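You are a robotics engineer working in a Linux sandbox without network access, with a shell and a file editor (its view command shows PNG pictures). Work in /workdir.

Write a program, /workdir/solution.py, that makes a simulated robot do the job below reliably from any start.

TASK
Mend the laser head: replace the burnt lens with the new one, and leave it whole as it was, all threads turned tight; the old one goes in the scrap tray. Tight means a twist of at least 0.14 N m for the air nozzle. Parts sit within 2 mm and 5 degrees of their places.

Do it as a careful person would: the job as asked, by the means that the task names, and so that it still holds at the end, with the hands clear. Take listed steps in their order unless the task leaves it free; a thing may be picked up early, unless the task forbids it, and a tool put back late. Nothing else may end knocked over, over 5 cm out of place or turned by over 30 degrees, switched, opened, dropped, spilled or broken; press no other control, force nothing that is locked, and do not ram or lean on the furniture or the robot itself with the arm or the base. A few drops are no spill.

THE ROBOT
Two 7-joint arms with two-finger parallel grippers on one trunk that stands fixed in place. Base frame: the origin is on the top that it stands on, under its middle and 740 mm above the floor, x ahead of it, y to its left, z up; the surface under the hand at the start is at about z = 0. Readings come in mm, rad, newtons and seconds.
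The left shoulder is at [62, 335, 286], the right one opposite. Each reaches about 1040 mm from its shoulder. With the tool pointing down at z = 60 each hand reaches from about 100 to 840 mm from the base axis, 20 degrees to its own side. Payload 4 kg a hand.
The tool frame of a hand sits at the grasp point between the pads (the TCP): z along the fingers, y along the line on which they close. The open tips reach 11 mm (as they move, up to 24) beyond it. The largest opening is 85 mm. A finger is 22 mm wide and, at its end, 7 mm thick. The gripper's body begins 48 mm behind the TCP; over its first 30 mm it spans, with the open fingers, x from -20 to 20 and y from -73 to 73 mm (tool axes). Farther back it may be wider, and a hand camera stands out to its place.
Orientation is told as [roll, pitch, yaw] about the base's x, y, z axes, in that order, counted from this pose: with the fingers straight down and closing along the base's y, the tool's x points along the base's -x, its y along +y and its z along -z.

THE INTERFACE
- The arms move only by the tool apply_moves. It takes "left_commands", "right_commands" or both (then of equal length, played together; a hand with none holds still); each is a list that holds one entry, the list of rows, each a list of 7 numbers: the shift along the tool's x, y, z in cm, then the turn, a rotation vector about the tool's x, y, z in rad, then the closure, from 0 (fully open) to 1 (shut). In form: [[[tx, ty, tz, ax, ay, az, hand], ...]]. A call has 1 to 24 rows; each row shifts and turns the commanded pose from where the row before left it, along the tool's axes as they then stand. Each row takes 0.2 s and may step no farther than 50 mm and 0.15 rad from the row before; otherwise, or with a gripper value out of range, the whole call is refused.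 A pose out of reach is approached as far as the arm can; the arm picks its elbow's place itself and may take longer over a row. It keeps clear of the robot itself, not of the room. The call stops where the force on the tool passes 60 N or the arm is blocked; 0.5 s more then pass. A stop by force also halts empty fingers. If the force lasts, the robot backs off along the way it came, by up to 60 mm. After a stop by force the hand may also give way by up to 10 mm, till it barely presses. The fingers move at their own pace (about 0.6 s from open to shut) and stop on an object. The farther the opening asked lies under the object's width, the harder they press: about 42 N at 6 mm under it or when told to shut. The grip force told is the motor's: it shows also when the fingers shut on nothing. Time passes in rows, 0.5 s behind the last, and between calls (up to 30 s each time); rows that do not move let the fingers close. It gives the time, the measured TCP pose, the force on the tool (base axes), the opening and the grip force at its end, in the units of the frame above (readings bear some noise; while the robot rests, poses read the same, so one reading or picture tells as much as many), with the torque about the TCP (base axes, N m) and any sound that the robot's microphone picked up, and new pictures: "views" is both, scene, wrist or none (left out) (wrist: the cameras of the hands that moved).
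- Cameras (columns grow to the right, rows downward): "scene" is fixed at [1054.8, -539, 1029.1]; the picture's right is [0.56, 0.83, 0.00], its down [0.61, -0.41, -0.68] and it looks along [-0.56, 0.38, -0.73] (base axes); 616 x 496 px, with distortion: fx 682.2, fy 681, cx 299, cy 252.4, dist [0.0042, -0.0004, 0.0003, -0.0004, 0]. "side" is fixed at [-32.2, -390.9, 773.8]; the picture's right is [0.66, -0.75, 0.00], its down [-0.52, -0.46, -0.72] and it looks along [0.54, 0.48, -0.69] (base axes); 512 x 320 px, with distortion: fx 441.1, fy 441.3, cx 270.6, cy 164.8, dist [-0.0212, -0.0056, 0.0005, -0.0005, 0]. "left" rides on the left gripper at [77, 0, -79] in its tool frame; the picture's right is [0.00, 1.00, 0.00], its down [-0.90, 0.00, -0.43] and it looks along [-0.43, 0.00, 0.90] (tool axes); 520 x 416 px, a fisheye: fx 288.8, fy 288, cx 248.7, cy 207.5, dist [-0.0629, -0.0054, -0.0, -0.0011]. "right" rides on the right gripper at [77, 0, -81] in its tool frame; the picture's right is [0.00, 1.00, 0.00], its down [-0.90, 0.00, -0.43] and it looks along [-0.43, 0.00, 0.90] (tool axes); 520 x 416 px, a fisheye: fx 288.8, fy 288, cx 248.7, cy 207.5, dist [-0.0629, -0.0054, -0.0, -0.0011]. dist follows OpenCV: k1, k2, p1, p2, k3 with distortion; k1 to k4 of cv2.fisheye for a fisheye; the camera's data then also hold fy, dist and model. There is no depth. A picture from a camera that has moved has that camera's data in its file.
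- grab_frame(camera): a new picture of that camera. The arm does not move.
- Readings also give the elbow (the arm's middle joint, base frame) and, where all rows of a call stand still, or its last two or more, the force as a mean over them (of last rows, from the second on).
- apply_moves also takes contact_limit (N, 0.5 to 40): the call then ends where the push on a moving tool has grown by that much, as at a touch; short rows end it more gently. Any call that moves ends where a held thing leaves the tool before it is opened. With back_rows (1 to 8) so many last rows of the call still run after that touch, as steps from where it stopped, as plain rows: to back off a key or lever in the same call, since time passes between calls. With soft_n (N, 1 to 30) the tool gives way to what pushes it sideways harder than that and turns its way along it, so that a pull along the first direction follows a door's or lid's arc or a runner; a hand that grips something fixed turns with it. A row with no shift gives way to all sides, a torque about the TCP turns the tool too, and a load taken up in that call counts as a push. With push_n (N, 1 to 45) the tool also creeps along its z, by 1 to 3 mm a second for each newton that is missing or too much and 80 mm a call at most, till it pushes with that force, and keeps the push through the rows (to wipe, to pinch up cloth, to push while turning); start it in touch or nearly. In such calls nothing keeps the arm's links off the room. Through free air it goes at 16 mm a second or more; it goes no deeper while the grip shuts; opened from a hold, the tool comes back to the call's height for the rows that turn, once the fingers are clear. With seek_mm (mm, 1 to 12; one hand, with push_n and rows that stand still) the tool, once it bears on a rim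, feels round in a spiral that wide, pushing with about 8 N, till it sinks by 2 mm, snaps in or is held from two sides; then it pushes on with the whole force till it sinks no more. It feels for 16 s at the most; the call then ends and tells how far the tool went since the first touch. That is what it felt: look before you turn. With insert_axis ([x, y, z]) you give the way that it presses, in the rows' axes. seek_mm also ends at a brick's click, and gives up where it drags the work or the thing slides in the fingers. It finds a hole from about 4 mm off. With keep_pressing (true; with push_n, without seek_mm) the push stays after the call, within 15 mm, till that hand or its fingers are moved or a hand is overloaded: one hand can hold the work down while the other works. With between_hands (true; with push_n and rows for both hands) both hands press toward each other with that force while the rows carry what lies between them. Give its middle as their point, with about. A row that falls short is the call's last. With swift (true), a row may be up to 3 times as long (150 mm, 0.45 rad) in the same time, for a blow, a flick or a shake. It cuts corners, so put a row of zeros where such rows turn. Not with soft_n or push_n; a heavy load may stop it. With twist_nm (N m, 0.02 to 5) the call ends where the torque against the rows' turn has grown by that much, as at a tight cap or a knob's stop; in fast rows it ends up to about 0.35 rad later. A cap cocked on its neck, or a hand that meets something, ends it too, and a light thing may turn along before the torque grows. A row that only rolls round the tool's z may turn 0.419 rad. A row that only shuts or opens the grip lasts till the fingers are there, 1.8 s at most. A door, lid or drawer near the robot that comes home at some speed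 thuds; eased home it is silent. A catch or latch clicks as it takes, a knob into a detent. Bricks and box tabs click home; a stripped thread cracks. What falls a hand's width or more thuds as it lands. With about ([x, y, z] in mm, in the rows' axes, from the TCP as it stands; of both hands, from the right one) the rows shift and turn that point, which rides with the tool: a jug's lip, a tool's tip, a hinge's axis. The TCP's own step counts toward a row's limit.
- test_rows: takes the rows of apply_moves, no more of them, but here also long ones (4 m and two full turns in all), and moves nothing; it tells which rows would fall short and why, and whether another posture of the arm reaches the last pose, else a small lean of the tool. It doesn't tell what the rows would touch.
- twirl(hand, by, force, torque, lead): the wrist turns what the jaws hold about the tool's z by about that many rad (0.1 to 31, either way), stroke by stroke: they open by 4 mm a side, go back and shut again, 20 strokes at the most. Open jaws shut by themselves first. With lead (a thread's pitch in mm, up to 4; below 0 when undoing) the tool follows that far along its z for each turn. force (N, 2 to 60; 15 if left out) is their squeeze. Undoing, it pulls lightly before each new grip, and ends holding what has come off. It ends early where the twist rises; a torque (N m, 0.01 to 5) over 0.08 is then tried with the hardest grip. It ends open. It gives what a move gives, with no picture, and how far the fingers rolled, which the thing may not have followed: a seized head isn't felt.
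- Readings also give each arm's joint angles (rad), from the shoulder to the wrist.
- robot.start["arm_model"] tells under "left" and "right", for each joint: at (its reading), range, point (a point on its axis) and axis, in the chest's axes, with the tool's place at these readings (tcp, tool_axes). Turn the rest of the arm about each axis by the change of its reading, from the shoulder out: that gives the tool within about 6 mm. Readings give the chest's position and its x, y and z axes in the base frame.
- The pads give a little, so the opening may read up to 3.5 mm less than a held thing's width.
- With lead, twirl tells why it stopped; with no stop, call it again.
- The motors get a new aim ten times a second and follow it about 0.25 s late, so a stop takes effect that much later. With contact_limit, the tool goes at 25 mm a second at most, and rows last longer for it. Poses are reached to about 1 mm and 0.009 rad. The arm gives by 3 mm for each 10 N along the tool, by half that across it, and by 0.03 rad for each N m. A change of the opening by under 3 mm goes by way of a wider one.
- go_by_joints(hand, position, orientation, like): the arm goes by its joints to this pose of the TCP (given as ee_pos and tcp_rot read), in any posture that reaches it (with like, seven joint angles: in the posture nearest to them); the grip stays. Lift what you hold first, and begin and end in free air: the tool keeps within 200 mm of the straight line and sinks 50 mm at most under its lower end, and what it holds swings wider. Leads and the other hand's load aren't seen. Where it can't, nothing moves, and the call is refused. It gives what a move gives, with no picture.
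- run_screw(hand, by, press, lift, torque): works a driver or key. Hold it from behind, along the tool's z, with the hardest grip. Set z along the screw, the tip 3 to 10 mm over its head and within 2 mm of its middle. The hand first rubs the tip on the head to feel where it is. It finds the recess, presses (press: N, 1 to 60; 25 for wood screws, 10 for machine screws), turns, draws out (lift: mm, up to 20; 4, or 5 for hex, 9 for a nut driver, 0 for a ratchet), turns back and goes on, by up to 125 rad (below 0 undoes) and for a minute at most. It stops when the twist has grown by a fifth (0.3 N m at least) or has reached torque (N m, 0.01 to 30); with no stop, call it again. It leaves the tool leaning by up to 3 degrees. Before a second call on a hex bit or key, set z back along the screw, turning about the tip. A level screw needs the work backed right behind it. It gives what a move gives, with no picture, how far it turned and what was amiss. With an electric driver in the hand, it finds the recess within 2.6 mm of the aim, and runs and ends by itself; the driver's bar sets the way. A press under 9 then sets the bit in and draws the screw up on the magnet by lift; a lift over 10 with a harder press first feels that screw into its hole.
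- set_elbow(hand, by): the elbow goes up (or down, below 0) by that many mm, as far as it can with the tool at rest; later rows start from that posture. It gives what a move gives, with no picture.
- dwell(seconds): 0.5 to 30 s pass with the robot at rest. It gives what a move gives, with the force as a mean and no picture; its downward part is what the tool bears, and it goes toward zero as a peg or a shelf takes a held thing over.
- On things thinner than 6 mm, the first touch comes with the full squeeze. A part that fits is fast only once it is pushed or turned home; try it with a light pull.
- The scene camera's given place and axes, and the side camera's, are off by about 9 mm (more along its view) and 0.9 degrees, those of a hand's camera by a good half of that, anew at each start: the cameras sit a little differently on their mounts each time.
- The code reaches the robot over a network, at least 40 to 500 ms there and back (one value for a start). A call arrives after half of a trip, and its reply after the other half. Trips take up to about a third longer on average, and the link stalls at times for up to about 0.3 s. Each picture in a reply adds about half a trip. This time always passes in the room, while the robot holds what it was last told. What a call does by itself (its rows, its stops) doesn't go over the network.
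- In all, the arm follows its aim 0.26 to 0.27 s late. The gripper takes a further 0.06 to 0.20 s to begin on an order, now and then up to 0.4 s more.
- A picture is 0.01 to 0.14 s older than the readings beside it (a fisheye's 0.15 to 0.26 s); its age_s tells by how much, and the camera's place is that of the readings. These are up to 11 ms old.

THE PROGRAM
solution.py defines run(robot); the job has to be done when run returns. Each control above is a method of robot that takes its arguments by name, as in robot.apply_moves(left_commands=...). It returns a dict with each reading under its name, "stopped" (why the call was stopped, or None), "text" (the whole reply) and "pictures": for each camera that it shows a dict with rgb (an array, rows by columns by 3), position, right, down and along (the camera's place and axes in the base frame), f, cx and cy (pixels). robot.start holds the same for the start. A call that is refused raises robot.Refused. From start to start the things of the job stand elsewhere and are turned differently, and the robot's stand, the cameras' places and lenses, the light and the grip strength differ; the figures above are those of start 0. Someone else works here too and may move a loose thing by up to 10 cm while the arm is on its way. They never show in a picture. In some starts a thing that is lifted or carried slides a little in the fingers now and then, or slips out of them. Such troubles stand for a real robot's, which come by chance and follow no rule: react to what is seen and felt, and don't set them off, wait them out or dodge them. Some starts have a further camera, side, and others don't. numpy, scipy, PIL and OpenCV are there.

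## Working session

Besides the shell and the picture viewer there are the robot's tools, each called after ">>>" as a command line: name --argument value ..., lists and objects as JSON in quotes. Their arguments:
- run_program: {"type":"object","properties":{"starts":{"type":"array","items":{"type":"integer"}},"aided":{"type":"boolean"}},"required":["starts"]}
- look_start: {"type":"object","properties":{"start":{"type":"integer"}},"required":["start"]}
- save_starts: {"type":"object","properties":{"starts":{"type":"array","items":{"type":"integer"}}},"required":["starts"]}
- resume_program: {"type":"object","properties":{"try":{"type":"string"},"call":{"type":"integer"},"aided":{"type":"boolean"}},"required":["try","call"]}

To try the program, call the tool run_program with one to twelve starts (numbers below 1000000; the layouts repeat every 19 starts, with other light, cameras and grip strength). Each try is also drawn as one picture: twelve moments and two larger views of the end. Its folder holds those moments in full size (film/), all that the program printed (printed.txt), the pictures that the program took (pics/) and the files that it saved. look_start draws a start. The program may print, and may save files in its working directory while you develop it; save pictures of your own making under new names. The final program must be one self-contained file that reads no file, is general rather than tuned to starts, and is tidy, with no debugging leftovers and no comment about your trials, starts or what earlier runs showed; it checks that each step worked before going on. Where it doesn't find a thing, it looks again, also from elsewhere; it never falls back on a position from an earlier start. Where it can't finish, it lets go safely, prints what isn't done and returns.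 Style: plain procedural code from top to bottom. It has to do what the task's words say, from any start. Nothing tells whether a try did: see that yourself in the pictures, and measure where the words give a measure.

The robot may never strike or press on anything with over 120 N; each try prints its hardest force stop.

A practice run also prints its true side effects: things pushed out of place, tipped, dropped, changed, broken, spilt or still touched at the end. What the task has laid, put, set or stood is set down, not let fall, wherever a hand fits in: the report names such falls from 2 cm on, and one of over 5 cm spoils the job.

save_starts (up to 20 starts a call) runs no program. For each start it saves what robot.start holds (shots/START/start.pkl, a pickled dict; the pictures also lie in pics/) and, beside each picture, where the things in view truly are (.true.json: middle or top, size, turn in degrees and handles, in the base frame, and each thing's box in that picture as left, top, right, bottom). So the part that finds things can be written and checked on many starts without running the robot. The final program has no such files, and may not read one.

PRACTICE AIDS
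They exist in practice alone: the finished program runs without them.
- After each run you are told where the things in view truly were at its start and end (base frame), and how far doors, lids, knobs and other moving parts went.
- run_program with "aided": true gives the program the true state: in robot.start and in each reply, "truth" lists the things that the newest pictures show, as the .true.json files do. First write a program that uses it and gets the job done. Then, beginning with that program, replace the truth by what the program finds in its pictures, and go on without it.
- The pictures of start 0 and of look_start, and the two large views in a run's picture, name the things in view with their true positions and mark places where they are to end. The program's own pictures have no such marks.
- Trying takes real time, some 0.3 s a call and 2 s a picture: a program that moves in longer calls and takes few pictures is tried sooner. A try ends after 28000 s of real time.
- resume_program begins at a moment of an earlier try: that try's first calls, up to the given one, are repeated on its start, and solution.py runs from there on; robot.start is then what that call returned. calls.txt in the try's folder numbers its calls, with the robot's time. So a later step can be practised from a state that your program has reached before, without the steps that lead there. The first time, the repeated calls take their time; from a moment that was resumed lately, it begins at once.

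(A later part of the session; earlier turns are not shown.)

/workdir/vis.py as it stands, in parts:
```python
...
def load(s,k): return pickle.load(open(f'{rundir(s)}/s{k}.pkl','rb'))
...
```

View /workdir/runs/042_start72/film.png

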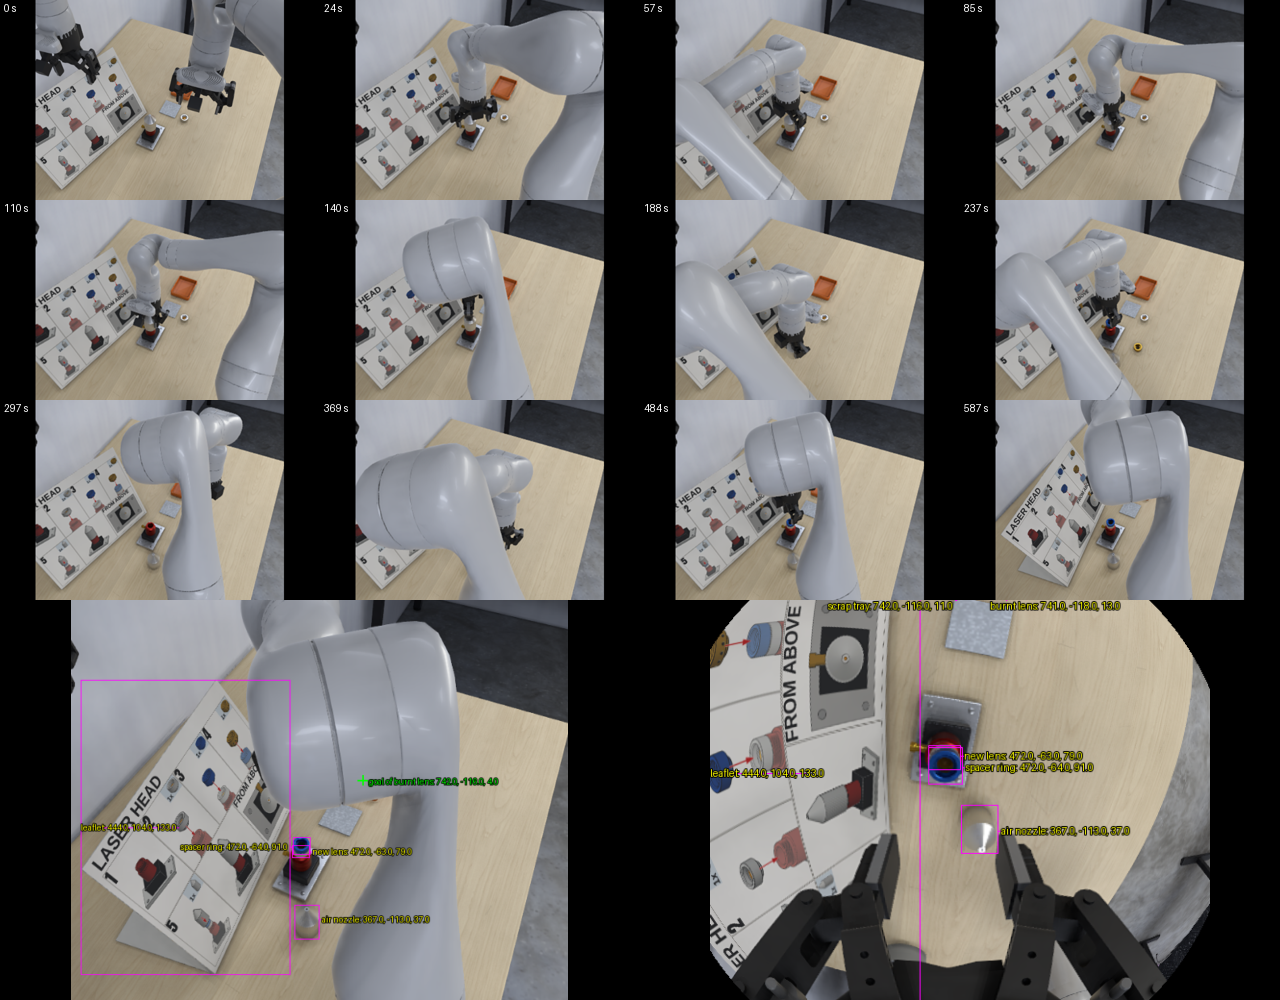

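```bash
cd /workdir && ls runs/042_start72 runs/042_start72/film; ls runs/042_start72/pics | grep png | tr '\n' ' '; awk '$4=="grab_frame"{printf "%s(%s) ",$1,$2}' runs/042_start72/calls.txt; echo; python - <<'EOF'
import glob,json
for f in sorted(glob.glob('/workdir/runs/042_start72/pics/*_right.json')):
    j=json.load(open(f)); j=j.get('camera',j) if isinstance(j.get('camera'),dict) else j
    print(f[-14:-11],[round(x) for x in j['position']],[round(x,1) for x in j['along']],end=' | ')
EOF
```

```text
runs/042_start72:
calls.txt
film
film.png
pics
printed.txt
solution.py

runs/042_start72/film:
00_0s.png
01_24s.png
02_57s.png
03_85s.png
04_110s.png
05_140s.png
06_188s.png
07_237s.png
08_297s.png
09_369s.png
10_484s.png
11_587s.png
000_left.png 000_right.png 000_scene.png 000_side.png 005_right.png 010_right.png 014_right.png 017_right.png 021_right.png 024_right.png 028_right.png 031_right.png 035_right.png 046_right.png 053_right.png 110_right.png 116_right.png 139_right.png 142_right.png 156_right.png 181_right.png 203_right.png 215_right.png 226_right.png 231_right.png 236_right.png 251_right.png 261_right.png 265_right.png 270_right.png 280_right.png 291_right.png 296_right.png 301_right.png 319_right.png 323_right.png 328_right.png 332_right.png 337_right.png 341_right.png 345_right.png 349_right.png 353_right.png 358_right.png 362_right.png 366_right.png 370_right.png 388_right.png 393_right.png 414_right.png 423_right.png 499_right.png 504_right.png 553_right.png 558_right.png 4(6.0) 8(13.9) 11(17.5) 14(20.5) 17(25.4) 20(28.3) 23(33.3) 26(36.2) 29(39.2) 38(52.7) 44(59.6) 89(145.7) 94(151.0) 114(182.2) 117(185.1) 129(204.2) 152(235.0) 172(263.1) 183(277.5) 193(293.5) 197(298.7) 202(305.1) 216(321.7) 225(332.2) 229(336.1) 234(341.8) 243(353.8) 254(365.9) 258(369.8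) 263(375.9) 280(395.6) 284(399.3) 289(404.1) 293(408.0) 297(413.0) 301(417.3) 305(422.0) 309(426.4) 313(430.8) 317(435.9) 321(441.9) 325(445.9) 329(451.0) 346(477.5) 351(482.3) 371(493.4) 379(509.5) 454(543.0) 459(548.0) 507(568.1) 512(573.2) 
000 [324, -225, 438] [0.4, 0.0, -0.9] | 005 [392, -26, 381] [0.4, -0.2, -0.9] | 010 [518, -114, 381] [-0.3, 0.3, -0.9] | 014 [494, -96, 322] [-0.2, 0.4, -0.9] | 017 [516, -126, 261] [-0.2, 0.4, -0.9] | 021 [492, -48, 259] [-0.4, -0.2, -0.9] | 024 [524, -8, 260] [-0.3, -0.3, -0.9] | 028 [412, -15, 259] [0.3, -0.3, -0.9] | 031 [454, -56, 262] [0.4, -0.2, -0.9] | 035 [404, -32, 332] [0.4, -0.2, -0.9] | 046 [403, -27, 192] [0.4, -0.2, -0.9] | 053 [543, -92, 191] [-0.4, 0.2, -0.9] | 110 [471, -54, 332] [0.1, -0.4, -0.9] | 116 [421, -3, 284] [0.3, -0.3, -0.9] | 139 [502, -131, 250] [-0.2, 0.4, -0.9] | 142 [502, -131, 250] [-0.2, 0.4, -0.9] | 156 [539, -102, 242] [-0.4, 0.2, -0.9] | 181 [533, -116, 229] [-0.3, 0.3, -0.9] | 203 [539, -102, 219] [-0.4, 0.2, -0.9] | 215 [743, -116, 251] [-0.4, 0.2, -0.9] | 226 [746, -111, 250] [-0.2, -0.4, -0.9] | 231 [590, -156, 254] [-0.2, -0.4, -0.9] | 236 [627, -97, 144] [-0.2, -0.4, -0.9] | 251 [549, -51, 210] [-0.4, -0.1, -0.9] | 261 [548, -49, 214] [-0.4, -0.1, -0.9] | 265 [529, -193, 251] [-0.4, -0.1, -0.9] | 270 [599, -180, 149] [-0.4, -0.1, -0.9] | 280 [548, -52, 221] [-0.4, -0.1, -0.9] | 291 [548, -50, 225] [-0.4, -0.1, -0.9] | 296 [459, -174, 252] [-0.4, -0.1, -0.9] | 301 [527, -148, 150] [-0.4, -0.1, -0.9] | 319 [478, -66, 305] [-0.4, -0.1, -0.9] | 323 [480, -58, 290] [-0.4, -0.1, -0.9] | 328 [550, -52, 233] [-0.4, -0.1, -0.9] | 332 [477, -61, 251] [-0.4, -0.1, -0.9] | 337 [494, -23, 251] [-0.4, -0.1, -0.9] | 341 [468, -29, 251] [-0.4, -0.1, -0.9] | 345 [497, -33, 252] [-0.4, -0.1, -0.9] | 349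 [467, -26, 252] [-0.4, -0.1, -0.9] | 353 [496, -32, 252] [-0.4, -0.1, -0.9] | 358 [467, -30, 380] [-0.4, -0.1, -0.9] | 362 [497, -33, 255] [-0.4, -0.1, -0.9] | 366 [469, -28, 251] [-0.4, -0.1, -0.9] | 370 [587, -26, 362] [-0.4, -0.1, -0.9] | 388 [477, -66, 293] [-0.3, 0.3, -0.9] | 393 [531, -114, 229] [-0.3, 0.3, -0.9] | 414 [548, 213, 219] [0.4, 0.7, -0.6] | 423 [654, 73, 285] [-0.1, 0.3, -1.0] | 499 [473, -69, 291] [0.0, 0.4, -0.9] | 504 [473, -142, 231] [0.0, 0.4, -0.9] | 553 [479, -63, 292] [-0.4, 0.2, -0.9] | 558 [538, -106, 233] [-0.4, 0.2, -0.9] | 
```

```bash
cd /workdir && ls && cmp solution.py final_v1.py && cmp main.py main_v6.py && wc -l solution.py && ls runs/042_start72 && cat runs/042_start72/printed.txt && ls runs/042_start72/pics | grep png | tr '\n' ' '
```

```text
__pycache__
a.png
build.py
cal.py
crop.py
dev.py
e1.py
e2.py
e3.py
e4.py
e5.py
e6.py
ed.py
final_v1.py
gather.py
lib.py
main.py
main_v1.py
main_v2.py
main_v3.py
main_v4.py
main_v5.py
main_v6.py
mkset.py
mkset2.py
mont.py
mounts.pkl
pics
r12.pkl
r14.pkl
runs
rv.py
s_fallen.pkl
set.pkl
set2.pkl
shots
solution.py
start0
summ.py
t1.py
t10.py
t11.py
t12.py
t13.py
t14.py
t15.py
t16.py
t17.py
t18.py
t19.py
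t2.py
t20.py
t21.py
t22.py
t23.py
t24.py
t25.py
t26.py
t27.py
t3.py
t4.py
t5.py
t6.py
t7.py
t8.py
t9.py
vis.py
x1.py
1310 solution.py
calls.txt
film
film.png
pics
printed.txt
solution.py
A try to fit the air ring failed: the arm did not get where it should.
A try to fit the air ring failed: a place is out of reach.
A try to fit the air ring failed: a place is out of reach.
A try to fit the air ring failed: a place is out of reach.
Not done: see where the parts are; fit the air ring; fit the air nozzle; turn the air nozzle tight.
000_left.png 000_right.png 000_scene.png 000_side.png 005_right.png 010_right.png 014_right.png 017_right.png 021_right.png 024_right.png 028_right.png 031_right.png 035_right.png 046_right.png 053_right.png 110_right.png 116_right.png 139_right.png 142_right.png 156_right.png 181_right.png 203_right.png 215_right.png 226_right.png 231_right.png 236_right.png 251_right.png 261_right.png 265_right.png 270_right.png 280_right.png 291_right.png 296_right.png 301_right.png 319_right.png 323_right.png 328_right.png 332_right.png 337_right.png 341_right.png 345_right.png 349_right.png 353_right.png 358_right.png 362_right.png 366_right.png 370_right.png 388_right.png 393_right.png 414_right.png 423_right.png 499_right.png 504_right.png 553_right.png 558_right.png 
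```

```bash
cd /workdir && sed -n 1,480p main.py
```

```text
"""Replace the burnt lens of the laser head.

The right arm does the work and is guided by its hand camera; the left arm stands aside.
Lengths are in mm, angles in rad, and places in the base frame unless a name says otherwise.
"""
from types import SimpleNamespace

import cv2
import numpy as np
from scipy import ndimage, optimize
from scipy.spatial.transform import Rotation

# The laser head, from the table up.
BODY_TOP = 75.0
NOZZLE_TOP = 139.0
THREAD_LENGTH = 3.0
THREAD_ANGLE = 6 * np.pi
STROKE = 3.4
TIGHT_TWIST = 0.22
TRAY_FLOOR = 4.0
TRAY_RIM = 22.0
MOST_STEPS = 45
MOST_FAILURES = 4

# A part is placed by the middle of its top, and depths are counted from there.
#   seat: the height of its top when it is set on the head
#   pinch, pad: the depth at which it is gripped, and how far beyond the TCP that lies
#   rights_itself: the tilt from which it settles upright when let go
#   profile: depths and the radii there; barrel: the depths between which it is a plain cylinder
#   edges: circles (radius, depth, upward slope of the surface's normal); bore: the radius of a dark hole in the top
#   edge, outline: the least strength with which its circles show when it stands, and its outline when it lies
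#   marks: rings seen from above (colour, inner radius, outer radius, whether the colour is there)
RING = dict(height=17.0, width=30.0, opening=48.0, pinch=4.5, pad=19.0, profile=([0, 12, 12.1, 17], [15, 15, 10, 10]),
            edges=[(14.5, 0.3, 9.0), (10.9, 0.3, 9.0), (15.0, 11.0, 0.0)], bore=None, edge=4.0,
            barrel=(2.5, 9.5), outline=3.0, rights_itself=0.45)
NOZZLE = SimpleNamespace(name='air nozzle', height=74.0, width=42.0, opening=70.0, pinch=34.0, pad=0.0,
                         profile=([0, 26, 74], [4, 21, 21]), edges=[(4.0, 0.0, 9.0), (21.0, 26.0, 0.65)], bore=1.25,
                         edge=7.5, barrel=(30.0, 70.0), outline=2.65, rights_itself=0.3,
                         seat=NOZZLE_TOP + THREAD_LENGTH, colour='silver',
                         marks=[('wood', 0, 4, False), ('wood', 30, 36, True)])
AIR_RING = SimpleNamespace(name='air ring', seat=111.0, colour='brass', **RING,
                           marks=[('brass', 11, 14, True), ('brass', 24, 28, False)])
SPACER = SimpleNamespace(name='spacer', seat=99.0, colour='blue', **RING,
                         marks=[('blue', 11, 14, True), ('blue', 24, 28, False)])
BURNT_LENS = SimpleNamespace(name='burnt lens', seat=87.0, colour='dark', **RING,
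                             marks=[('dark', 11, 14, True), ('dark', 0, 9, True), ('dark', 24, 28, False)])
NEW_LENS = SimpleNamespace(name='new lens', seat=87.0, colour='silver', **RING,
                           marks=[('silver', 11, 14, True), ('amber', 0, 6, True), ('amber', 12, 17, False)])
WORN = [BURNT_LENS, SPACER, AIR_RING, NOZZLE]
MENDED = [NEW_LENS, SPACER, AIR_RING, NOZZLE]

# The robot.
RIGHT_SHOULDER = np.array([62.0, -335.0, 286.0])
LEFT_SHOULDER = np.array([62.0, 335.0, 286.0])
ROBOT_COLUMNS = [[62.0, 335.0, 80.0, 900.0], [62.0, -335.0, 60.0, 900.0], [0.0, 0.0, 50.0, 900.0]]
TOOL_LENGTH = 310.0
WRIST_REACH = (275.0, 690.0)
DOWN = np.diag([-1.0, 1.0, -1.0])
UP = np.array([0.0, 0.0, 1.0])
LEANS = (-0.5, -0.35, -0.2, 0.0, 0.2, 0.35, 0.5, 0.75, 1.0)

# The map of the table.
MAP_MIDDLE = np.array([400.0, 0.0, 0.0])
MAP_REACH = 640.0
MAP_CELL = 4.0

job = SimpleNamespace()


class Stuck(Exception):
    """A step cannot be finished."""


class Mishap(Exception):
    """A part is not where it should be."""


# ---------------------------------------------------------------- geometry

def wrap(angle):
    return (angle + np.pi) % (2 * np.pi) - np.pi


def turn(vector):
    return Rotation.from_rotvec(vector).as_matrix()


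def at_height(point, z):
    return np.array([point[0], point[1], z], float)


def gap(a, b):
    """The distance between points, seen from above."""
    return np.linalg.norm(np.asarray(a)[..., :2] - np.asarray(b)[..., :2], axis=-1)


def tilt_of(axis):
    """The rotation vector that tips the vertical onto an axis."""
    bearing = np.arctan2(axis[1], axis[0])
    return np.arctan2(np.hypot(*axis[:2]), axis[2]) * np.array([-np.sin(bearing), np.cos(bearing), 0.0])


def axis_of(pose):
    """The axis of a part whose pose is (x, y, z of its top, tilt about x, tilt about y)."""
    return turn([*pose[3:], 0.0])[:, 2]


def tool_axes(yaw, lean=0.0):
    """The tool pointing down at a yaw, then leant about the line on which the fingers close."""
    return turn(yaw * UP) @ DOWN @ turn([0.0, lean, 0.0])


def tilt_and_yaw(axes):
    tilt = tilt_of(-axes[:, 2])
    level = turn(-tilt) @ axes @ DOWN
    return tilt, np.arctan2(level[1, 0], level[0, 0])


def lean_in_hand(axes, axis):
    """The angle from the back of the tool to an axis, about the line on which the fingers close."""
    return np.arctan2(axis @ axes[:, 0], -axis @ axes[:, 2])


def circle(count):
    angles = np.arange(count) * 2 * np.pi / count
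    return np.stack([np.cos(angles), np.sin(angles), np.zeros(count)], 1)


def square(middle, reach, step):
    """A level grid of points; its first index runs along x."""
    span = np.arange(-reach, reach + step / 2, step)
    x, y = np.meshgrid(span, span, indexing='ij')
    return middle + np.stack([x, y, np.zeros_like(x)], -1)


# ---------------------------------------------------------------- pictures

def camera_pose(picture, mount):
    """The camera's place and axes, corrected by the shift and turn of its mount."""
    axes = np.stack([picture['right'], picture['down'], picture['along']], 1)
    return picture['position'] + axes @ mount[:3], axes @ turn(mount[3:])


def project(view, points):
    position, axes = view['pose']
    x, y, z = np.moveaxis((points - position) @ axes, -1, 0)
    radius = np.hypot(x, y) + 1e-9
    angle = np.arctan2(radius, z)
    if view.get('model') == 'fisheye':
        scale = angle * np.polyval([*view['dist'][::-1], 1.0], angle ** 2) / radius
    else:
        scale = 1 / np.maximum(z, 1.0)
    pixels = np.stack([view['cx'] + view['f'] * scale * x, view['cy'] + view.get('fy', view['f']) * scale * y], -1)
    return np.where(angle[..., None] < 1.0, pixels, -1000.0)


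def read_pixels(image, pixels):
    """The image's values at a 2-d array of pixels; zero outside it."""
    return cv2.remap(image.astype(np.float32, copy=False), pixels.astype(np.float32), None, cv2.INTER_LINEAR)


def sample(view, image, points):
    return read_pixels(image, project(view, points))


def table_tone(view, tone):
    """The tone of the wood: the warm one among the common light tones on the table's plane."""
    points = square(MAP_MIDDLE, 360, 10)
    tones = sample(view, tone, points)[sample(view, np.ones(tone.shape[:2]), points) > 0.99]
    if len(tones) < 200:
        tones = tone[::8, ::8].reshape(-1, 3)
    tones = tones[tones[:, 0] > np.percentile(tones[:, 0], 90) - 0.6]
    wood = np.array([0.0, np.percentile(tones[:, 1], 75), np.median(tones[:, 2])])
    for _ in range(4):
        distance = np.abs(tones[:, 1:] - wood[1:]).max(1)
        wood = np.median(tones[distance <= max(0.06, distance.min())], 0)
    return wood


def make_view(picture, mount=np.zeros(6), wood=None):
    """A picture with its gradients and its colours, which are judged against the wood of the table."""
    view = dict(picture, pose=camera_pose(picture, mount))
    rgb = cv2.GaussianBlur(picture['rgb'].astype(np.float32), (0, 0), 0.7)
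    view['dx'], view['dy'] = cv2.Sobel(rgb, -1, 1, 0) / 8, cv2.Sobel(rgb, -1, 0, 1) / 8
    tone = np.log(rgb + 12) @ np.array([[1 / 3, 1 / 3, 1 / 3], [1, 0, -1], [-0.5, 1, -0.5]], np.float32).T
    view['wood tone'] = table_tone(view, tone) if wood is None else wood
    light, warm, green = np.moveaxis(tone - view['wood tone'], -1, 0)
    woody = (np.abs(warm - 0.02) < 0.11) & (np.abs(green) < 0.05) & (light > -0.7)
    colours = dict(wood=cv2.medianBlur(woody.astype(np.uint8), 5),
                   dark=(light < -0.85) & (np.abs(warm) < 0.45),
                   red=(warm > 0.3) & (green < -0.25) & (light < -0.5),
                   orange=(warm > 0.5) & (green < 0.09) & (green > -0.25),
                   brass=(warm > 0.25) & (green > 0.06),
                   amber=(warm > 0.3) & (green > -0.03),
                   blue=warm < -0.65,
                   silver=((warm < -0.08) | (rgb.min(-1) > 240)) & (warm > -0.6) & (light > -0.85))
    view.update({name: mask.astype(np.float32) for name, mask in colours.items()})
    return view


def ring_share(mask, inner, outer, step):
    """The share of a ring around each cell that the mask covers."""
    radius = gap(square(np.zeros(3), step * np.ceil(outer / step), step), np.zeros(3))
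    kernel = ((radius >= inner) & (radius <= outer)).astype(np.float32)
    return np.clip(cv2.filter2D(mask, -1, kernel / kernel.sum()), 0, 1)


def best_cell(points, score):
    index = np.unravel_index(np.argmax(score), score.shape)
    return points[index], float(score[index])


def contrast_across(view, points, way=None):
    """The colour gradient across a direction, or across closed rings of points, there positive if lighter outside."""
    pixels = project(view, points)
    along = np.roll(pixels, 1, 1) - np.roll(pixels, -1, 1) if way is None else project(view, points + way) - pixels
    along /= np.linalg.norm(along, axis=-1, keepdims=True) + 1e-9
    return read_pixels(view['dx'], pixels) * along[..., 1:] - read_pixels(view['dy'], pixels) * along[..., :1]


def edge_strength(view, part, poses):
    """How well the part's circles lie on edges of the picture, for poses (x, y, z, tilt about x, tilt about y)."""
    axes = turn(np.pad(poses[:, 3:], ((0, 0), (0, 1))))
    tops, spokes = poses[:, None, :3], circle(36) @ axes.transpose(0, 2, 1)
    total = 0.0
    for radius, depth, slope in part.edges:
        ring = tops - depth * axes[:, None, :, 2] + radius * spokes
        shown = np.sum((spokes[0] + slope * axes[0, :, 2]) * (view['pose'][0] - ring), -1) > 0
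        strength = np.log1p(np.linalg.norm(contrast_across(view, ring), axis=-1))
        total = total + (strength * shown).sum(1) / np.maximum(shown.sum(1), 24)
    if part.bore:
        lighter = contrast_across(view, tops + part.bore * spokes[:, ::2]).mean(-1)
        total = total + 2 * np.log1p(np.maximum(lighter.mean(1) - lighter.std(1), 0))
    return total


def side_outline(part):
    """Even steps around a part that is seen from its side: depth under the top, offset across, offset to the front."""
    depths, radii = part.profile
    corners = np.array([[*depths, *depths[::-1], 0], [*radii, *np.negative(radii[::-1]), radii[0]]])
    way = np.cumsum([0, *np.hypot(*np.diff(corners))])
    depth, across = (np.interp(np.arange(48) / 48 * way[-1], way, values) for values in corners)
    return np.stack([depth, across, np.sqrt(np.maximum(np.interp(depth, depths, radii) ** 2 - across ** 2, 0))], 1)


def outline_strength(view, part, poses):
    """How well a part on its side fits: edges around it, and within them its colour, in streaks along its axis.

    A fit on the head's foot plate, which is silver too, counts for less."""
    tops, axis = poses[:, None, :3], turn(np.pad(poses[:, 3:], ((0, 0), (0, 1))))[:, None, :, 2]
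    side = np.cross(axis, view['pose'][0] - tops)
    side /= np.linalg.norm(side, axis=-1, keepdims=True)
    frame = np.concatenate([-axis, side, np.cross(side, axis)], 1)
    outline = tops + side_outline(part) @ frame
    edges = np.log1p(np.linalg.norm(contrast_across(view, outline), axis=-1))
    middle = outline.mean(1, keepdims=True)
    colour = sample(view, view[part.colour], outline + np.tile([0.3, 0.7], 24)[:, None] * (middle - outline)).mean(1)
    barrel = tops + np.array([[depth, part.width / 2 * np.sin(angle), part.width / 2 * np.cos(angle)]
                              for depth in np.linspace(*part.barrel, 5) for angle in np.linspace(-1, 1, 9)]) @ frame
    across, along = (np.log1p(np.abs(contrast_across(view, barrel, way).mean(-1))).mean(1) for way in (axis, side))
    fit = (edges.mean(1) - edges.std(1) / 2 + across - along) * np.sqrt(colour)
    return fit * np.where(gap(middle[:, 0], job.head) < 64, 0.8, 1.0)


def fit_part(views, part, start, spread, measure=edge_strength, tries=3000):
    """The pose within `spread` of `start` at which the part's edges fit the views best, and the edges' strength."""
    random = np.random.default_rng(0)
    start, spread = np.asarray(start, float), np.asarray(spread, float)
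    poses = start + spread * random.uniform(-1, 1, (tries * np.count_nonzero(spread), 5))
    best = start
    for _ in range(10):
        poses = np.clip(poses, start - spread, start + spread)
        poses[0] = best
        strength = np.mean([measure(view, part, poses) for view in views], 0)
        elite = poses[np.argsort(-strength)[:20]]
        best = elite[0]
        poses = best + random.normal(size=(300, 20)) @ (elite - elite.mean(0)) * 0.27
    return best, float(strength.max())


def colour_match(view, part, middle, reach):
    """A grid around the part's top and how well its colours match at each point."""
    points = square(middle, reach + 36, 1.5)
    pixels = project(view, points)
    score = (gap(points, middle) <= reach).astype(float)
    for colour, inner, outer, there in part.marks:
        share = ring_share(read_pixels(view[colour], pixels), inner, outer, 1.5)
        score *= share if there else 1 - share
    return points, score


# ---------------------------------------------------------------- the table and what stands on it

def map_points():
    return square(MAP_MIDDLE, MAP_REACH, MAP_CELL)


def map_value(chart, points):
    cells = np.round((points[..., :2] - MAP_MIDDLE[:2] + MAP_REACH) / MAP_CELL).astype(int).clip(0, len(chart) - 1)
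    return chart[cells[..., 0], cells[..., 1]]


def add_to_map(view):
    """Note where bare wood is seen. What is left over in large patches, the tray aside, counts as tall."""
    points = map_points()
    job.bare |= sample(view, view['wood'], points) > 0.9
    low = job.bare if job.tray is None else job.bare | (gap(points, job.tray.mean(0)) < 60)
    patches, count = ndimage.label(ndimage.binary_opening(~low, iterations=3, border_value=1))
    areas = np.bincount(patches.ravel(), minlength=count + 1) * MAP_CELL ** 2
    tall = (patches > 0) & (areas[patches] > 36000)
    job.to_tall = (ndimage.distance_transform_edt(~tall) - ndimage.distance_transform_edt(tall)) * MAP_CELL


def stack_top():
    return job.stack[-1].seat if job.stack else BODY_TOP


def obstacles(without):
    """Upright cylinders (x, y, radius, height) for the robot, the loose parts, the head and the tray's rim."""
    found = ROBOT_COLUMNS + [cylinder for name, cylinder in job.lying.items() if name not in without]
    if job.head is not None and 'head' not in without:
        found += [[*job.head[:2], 42, 62], [*job.head[:2], 22, stack_top()]]
    if job.tray is not None:
        for a, b in zip(job.tray, np.roll(job.tray, 1, 0)):
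            found += [[*point[:2], 3, TRAY_RIM] for point in np.linspace(a, b, 12)]
    return np.array(found)


def part_outline(part, top, axis):
    """Points around a part's top and foot."""
    rim = circle(8) @ turn(tilt_of(axis)).T * part.width / 2
    return np.concatenate([top + rim, top + rim - part.height * axis])


def note_lying(part, top, axis=UP):
    points = part_outline(part, top, axis)
    middle = points.mean(0)
    job.lying[part.name] = [*middle[:2], gap(points, middle).max(), points[:, 2].max()]


def hand_outline(opening):
    """Points on the fingers (their tips first), the gripper's body, the camera and the wrist, in the tool's frame."""
    half = opening / 2
    sections = [(11, half + 7, 23), (11, half + 12, 5), (14, half + 26, -15)]
    points = [[a * x, b * y, z] for x, y, z in sections for a in (-1, 0, 1) for b in (-1, 1)]
    points += [[x, y, z] for x in (-20, 20) for y in (-73, -36, 0, 36, 73) for z in (-48, -72)]
    points += [[x, y, z] for x, z in ((55, -70), (80, -70), (105, -90)) for y in (-48, -16, 16, 48)]
    return np.concatenate([points, *(circle(8) * 50 - [0, 0, back] for back in range(90, 331, 40))])


def load_outline():
    """Points around the held part, in the tool's frame."""
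    return np.zeros((0, 3)) if job.held is None else part_outline(job.held, job.hold_top, job.hold_axis)


def clearance(points, without=(), overhang=35.0):
    """The least room between points and the table, the obstacles and the tall things, which lean back by `overhang`."""
    height = points[:, 2]
    room = np.maximum(map_value(job.to_tall, points) + np.minimum(0.35 * height, overhang), height - 280).min()
    cylinders = obstacles(without)
    beside = gap(points[:, None], cylinders) - cylinders[:, 2]
    room = np.maximum(beside, height[:, None] - cylinders[:, 3]).min(initial=room)
    return min(room, 20 * (height.min() - 2))


def free_spot(avoid=()):
    """A place on the bare table near the head, in easy reach and with room for the hand around it."""
    points = map_points()
    reach = gap(points, RIGHT_SHOULDER)
    lacks = [45 - ndimage.distance_transform_edt(job.bare) * MAP_CELL, 110 - job.to_tall,
             115 - gap(points, job.head), 340 - reach, reach - 640]
    lacks += [column[2] + 150 - gap(points, column) for column in ROBOT_COLUMNS]
    lacks += [(100 if thing[3] > 30 else 70) - gap(points, thing) for thing in job.lying.values()]
    lacks += [70 - gap(points, place) for place in avoid]
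    if job.tray is not None:
        lacks.append(110 - gap(points, job.tray.mean(0)))
    cost = gap(points, job.head) + 10 * sum(np.maximum(lack, 0) for lack in lacks)
    return best_cell(points, -cost)[0]


# ---------------------------------------------------------------- moving the arm

def note(reply):
    job.now.update(reply)
    return reply


def tool_pose():
    axes = Rotation.from_euler('xyz', job.now['right_tcp_rot']).as_matrix() @ DOWN
    return np.array(job.now['right_ee_pos'], float), axes


def upward_force():
    return job.now['right_wrist_force'][2]


def wrist_offset(position, axes):
    return position - TOOL_LENGTH * axes[:, 2] - RIGHT_SHOULDER


def wrist_roll(position, axes):
    """About where the last joint would stand at a pose, and the yaw that takes it there from the present pose."""
    here, axes_here = tool_pose()
    bearings = [np.arctan2(*wrist_offset(*pose)[1::-1]) for pose in ((here, axes_here), (position, axes))]
    swing = wrap(bearings[1] - bearings[0])
    joint = job.now['right_joint angles'][6]
    wrist = wrap(joint + tilt_and_yaw(axes)[1] - tilt_and_yaw(axes_here)[1] - swing)
    return wrist, wrist - joint + swing


def upright_axes(position, wrist):
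    """The upright tool at a position with its last joint near `wrist`."""
    return tool_axes(wrist - wrist_roll(position, tool_axes(0.0))[0])


def leg(start, end, yaw_change, step):
    """Poses on the straight way between two poses, a row apart."""
    (tilt, yaw), tilt_end = tilt_and_yaw(start[1]), tilt_and_yaw(end[1])[0]
    angle = abs(yaw_change) + np.linalg.norm(tilt_end - tilt)
    count = int(max(np.linalg.norm(end[0] - start[0]) / step, angle / 0.135)) + 1
    return [(start[0] + share * (end[0] - start[0]),
             turn(tilt + share * (tilt_end - tilt)) @ tool_axes(yaw + share * yaw_change))
            for share in np.arange(1, count + 1) / count]


def rows_through(poses):
    rows, (position, axes) = [], tool_pose()
    for next_position, next_axes in poses:
        shift = axes.T @ (next_position - position) / 10
        rotation = Rotation.from_matrix(axes.T @ next_axes).as_rotvec()
        rows.append([float(value) for value in (*shift, *rotation, job.closure)])
        position, axes = next_position, next_axes
    return rows


def holding():
    return job.held is not None and abs(job.now['right_grip_width'] - job.held.width + 1) < 3


def held_top():
    position, axes = tool_pose()
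    return position + axes @ job.hold_top


def check_held():
    """Raise Mishap if the held part is gone."""
    if job.held is not None and not holding():
        dbg('SLIPPED', job.held.name, tool_pose()[0], job.now['right_grip_width'])  #D
        note_lying(job.held, at_height(held_top(), job.held.height))
        job.lost, job.held = job.held, None
        raise Mishap()


def play(rows, **options):
    """Play rows and tell why they were stopped, if they were."""
    reply = note(job.robot.apply_moves(right_commands=[rows], **options))
    check_held()
    return reply['stopped']


def follow(poses, **options):
    """Go through poses; tell whether the tool came to the last one without a stop."""
    for first in range(0, len(poses), 24):
        batch = poses[first:first + 24]
        if play(rows_through(batch), **options) or np.linalg.norm(tool_pose()[0] - batch[-1][0]) > 7:
            return False
    return True


def move(position, axes=None, step=40.0, **options):
    """Go straight to a nearby pose."""
    start = tool_pose()
    axes = start[1] if axes is None else axes
    yaw_change = wrap(tilt_and_yaw(axes)[1] - tilt_and_yaw(start[1])[1])
    return follow(leg(start, (position, axes), yaw_change, step), **options)


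def settle(position, axes, within=0.45):
    """Go to a pose and correct until the tool stands right over it."""
    for _ in range(5):
```

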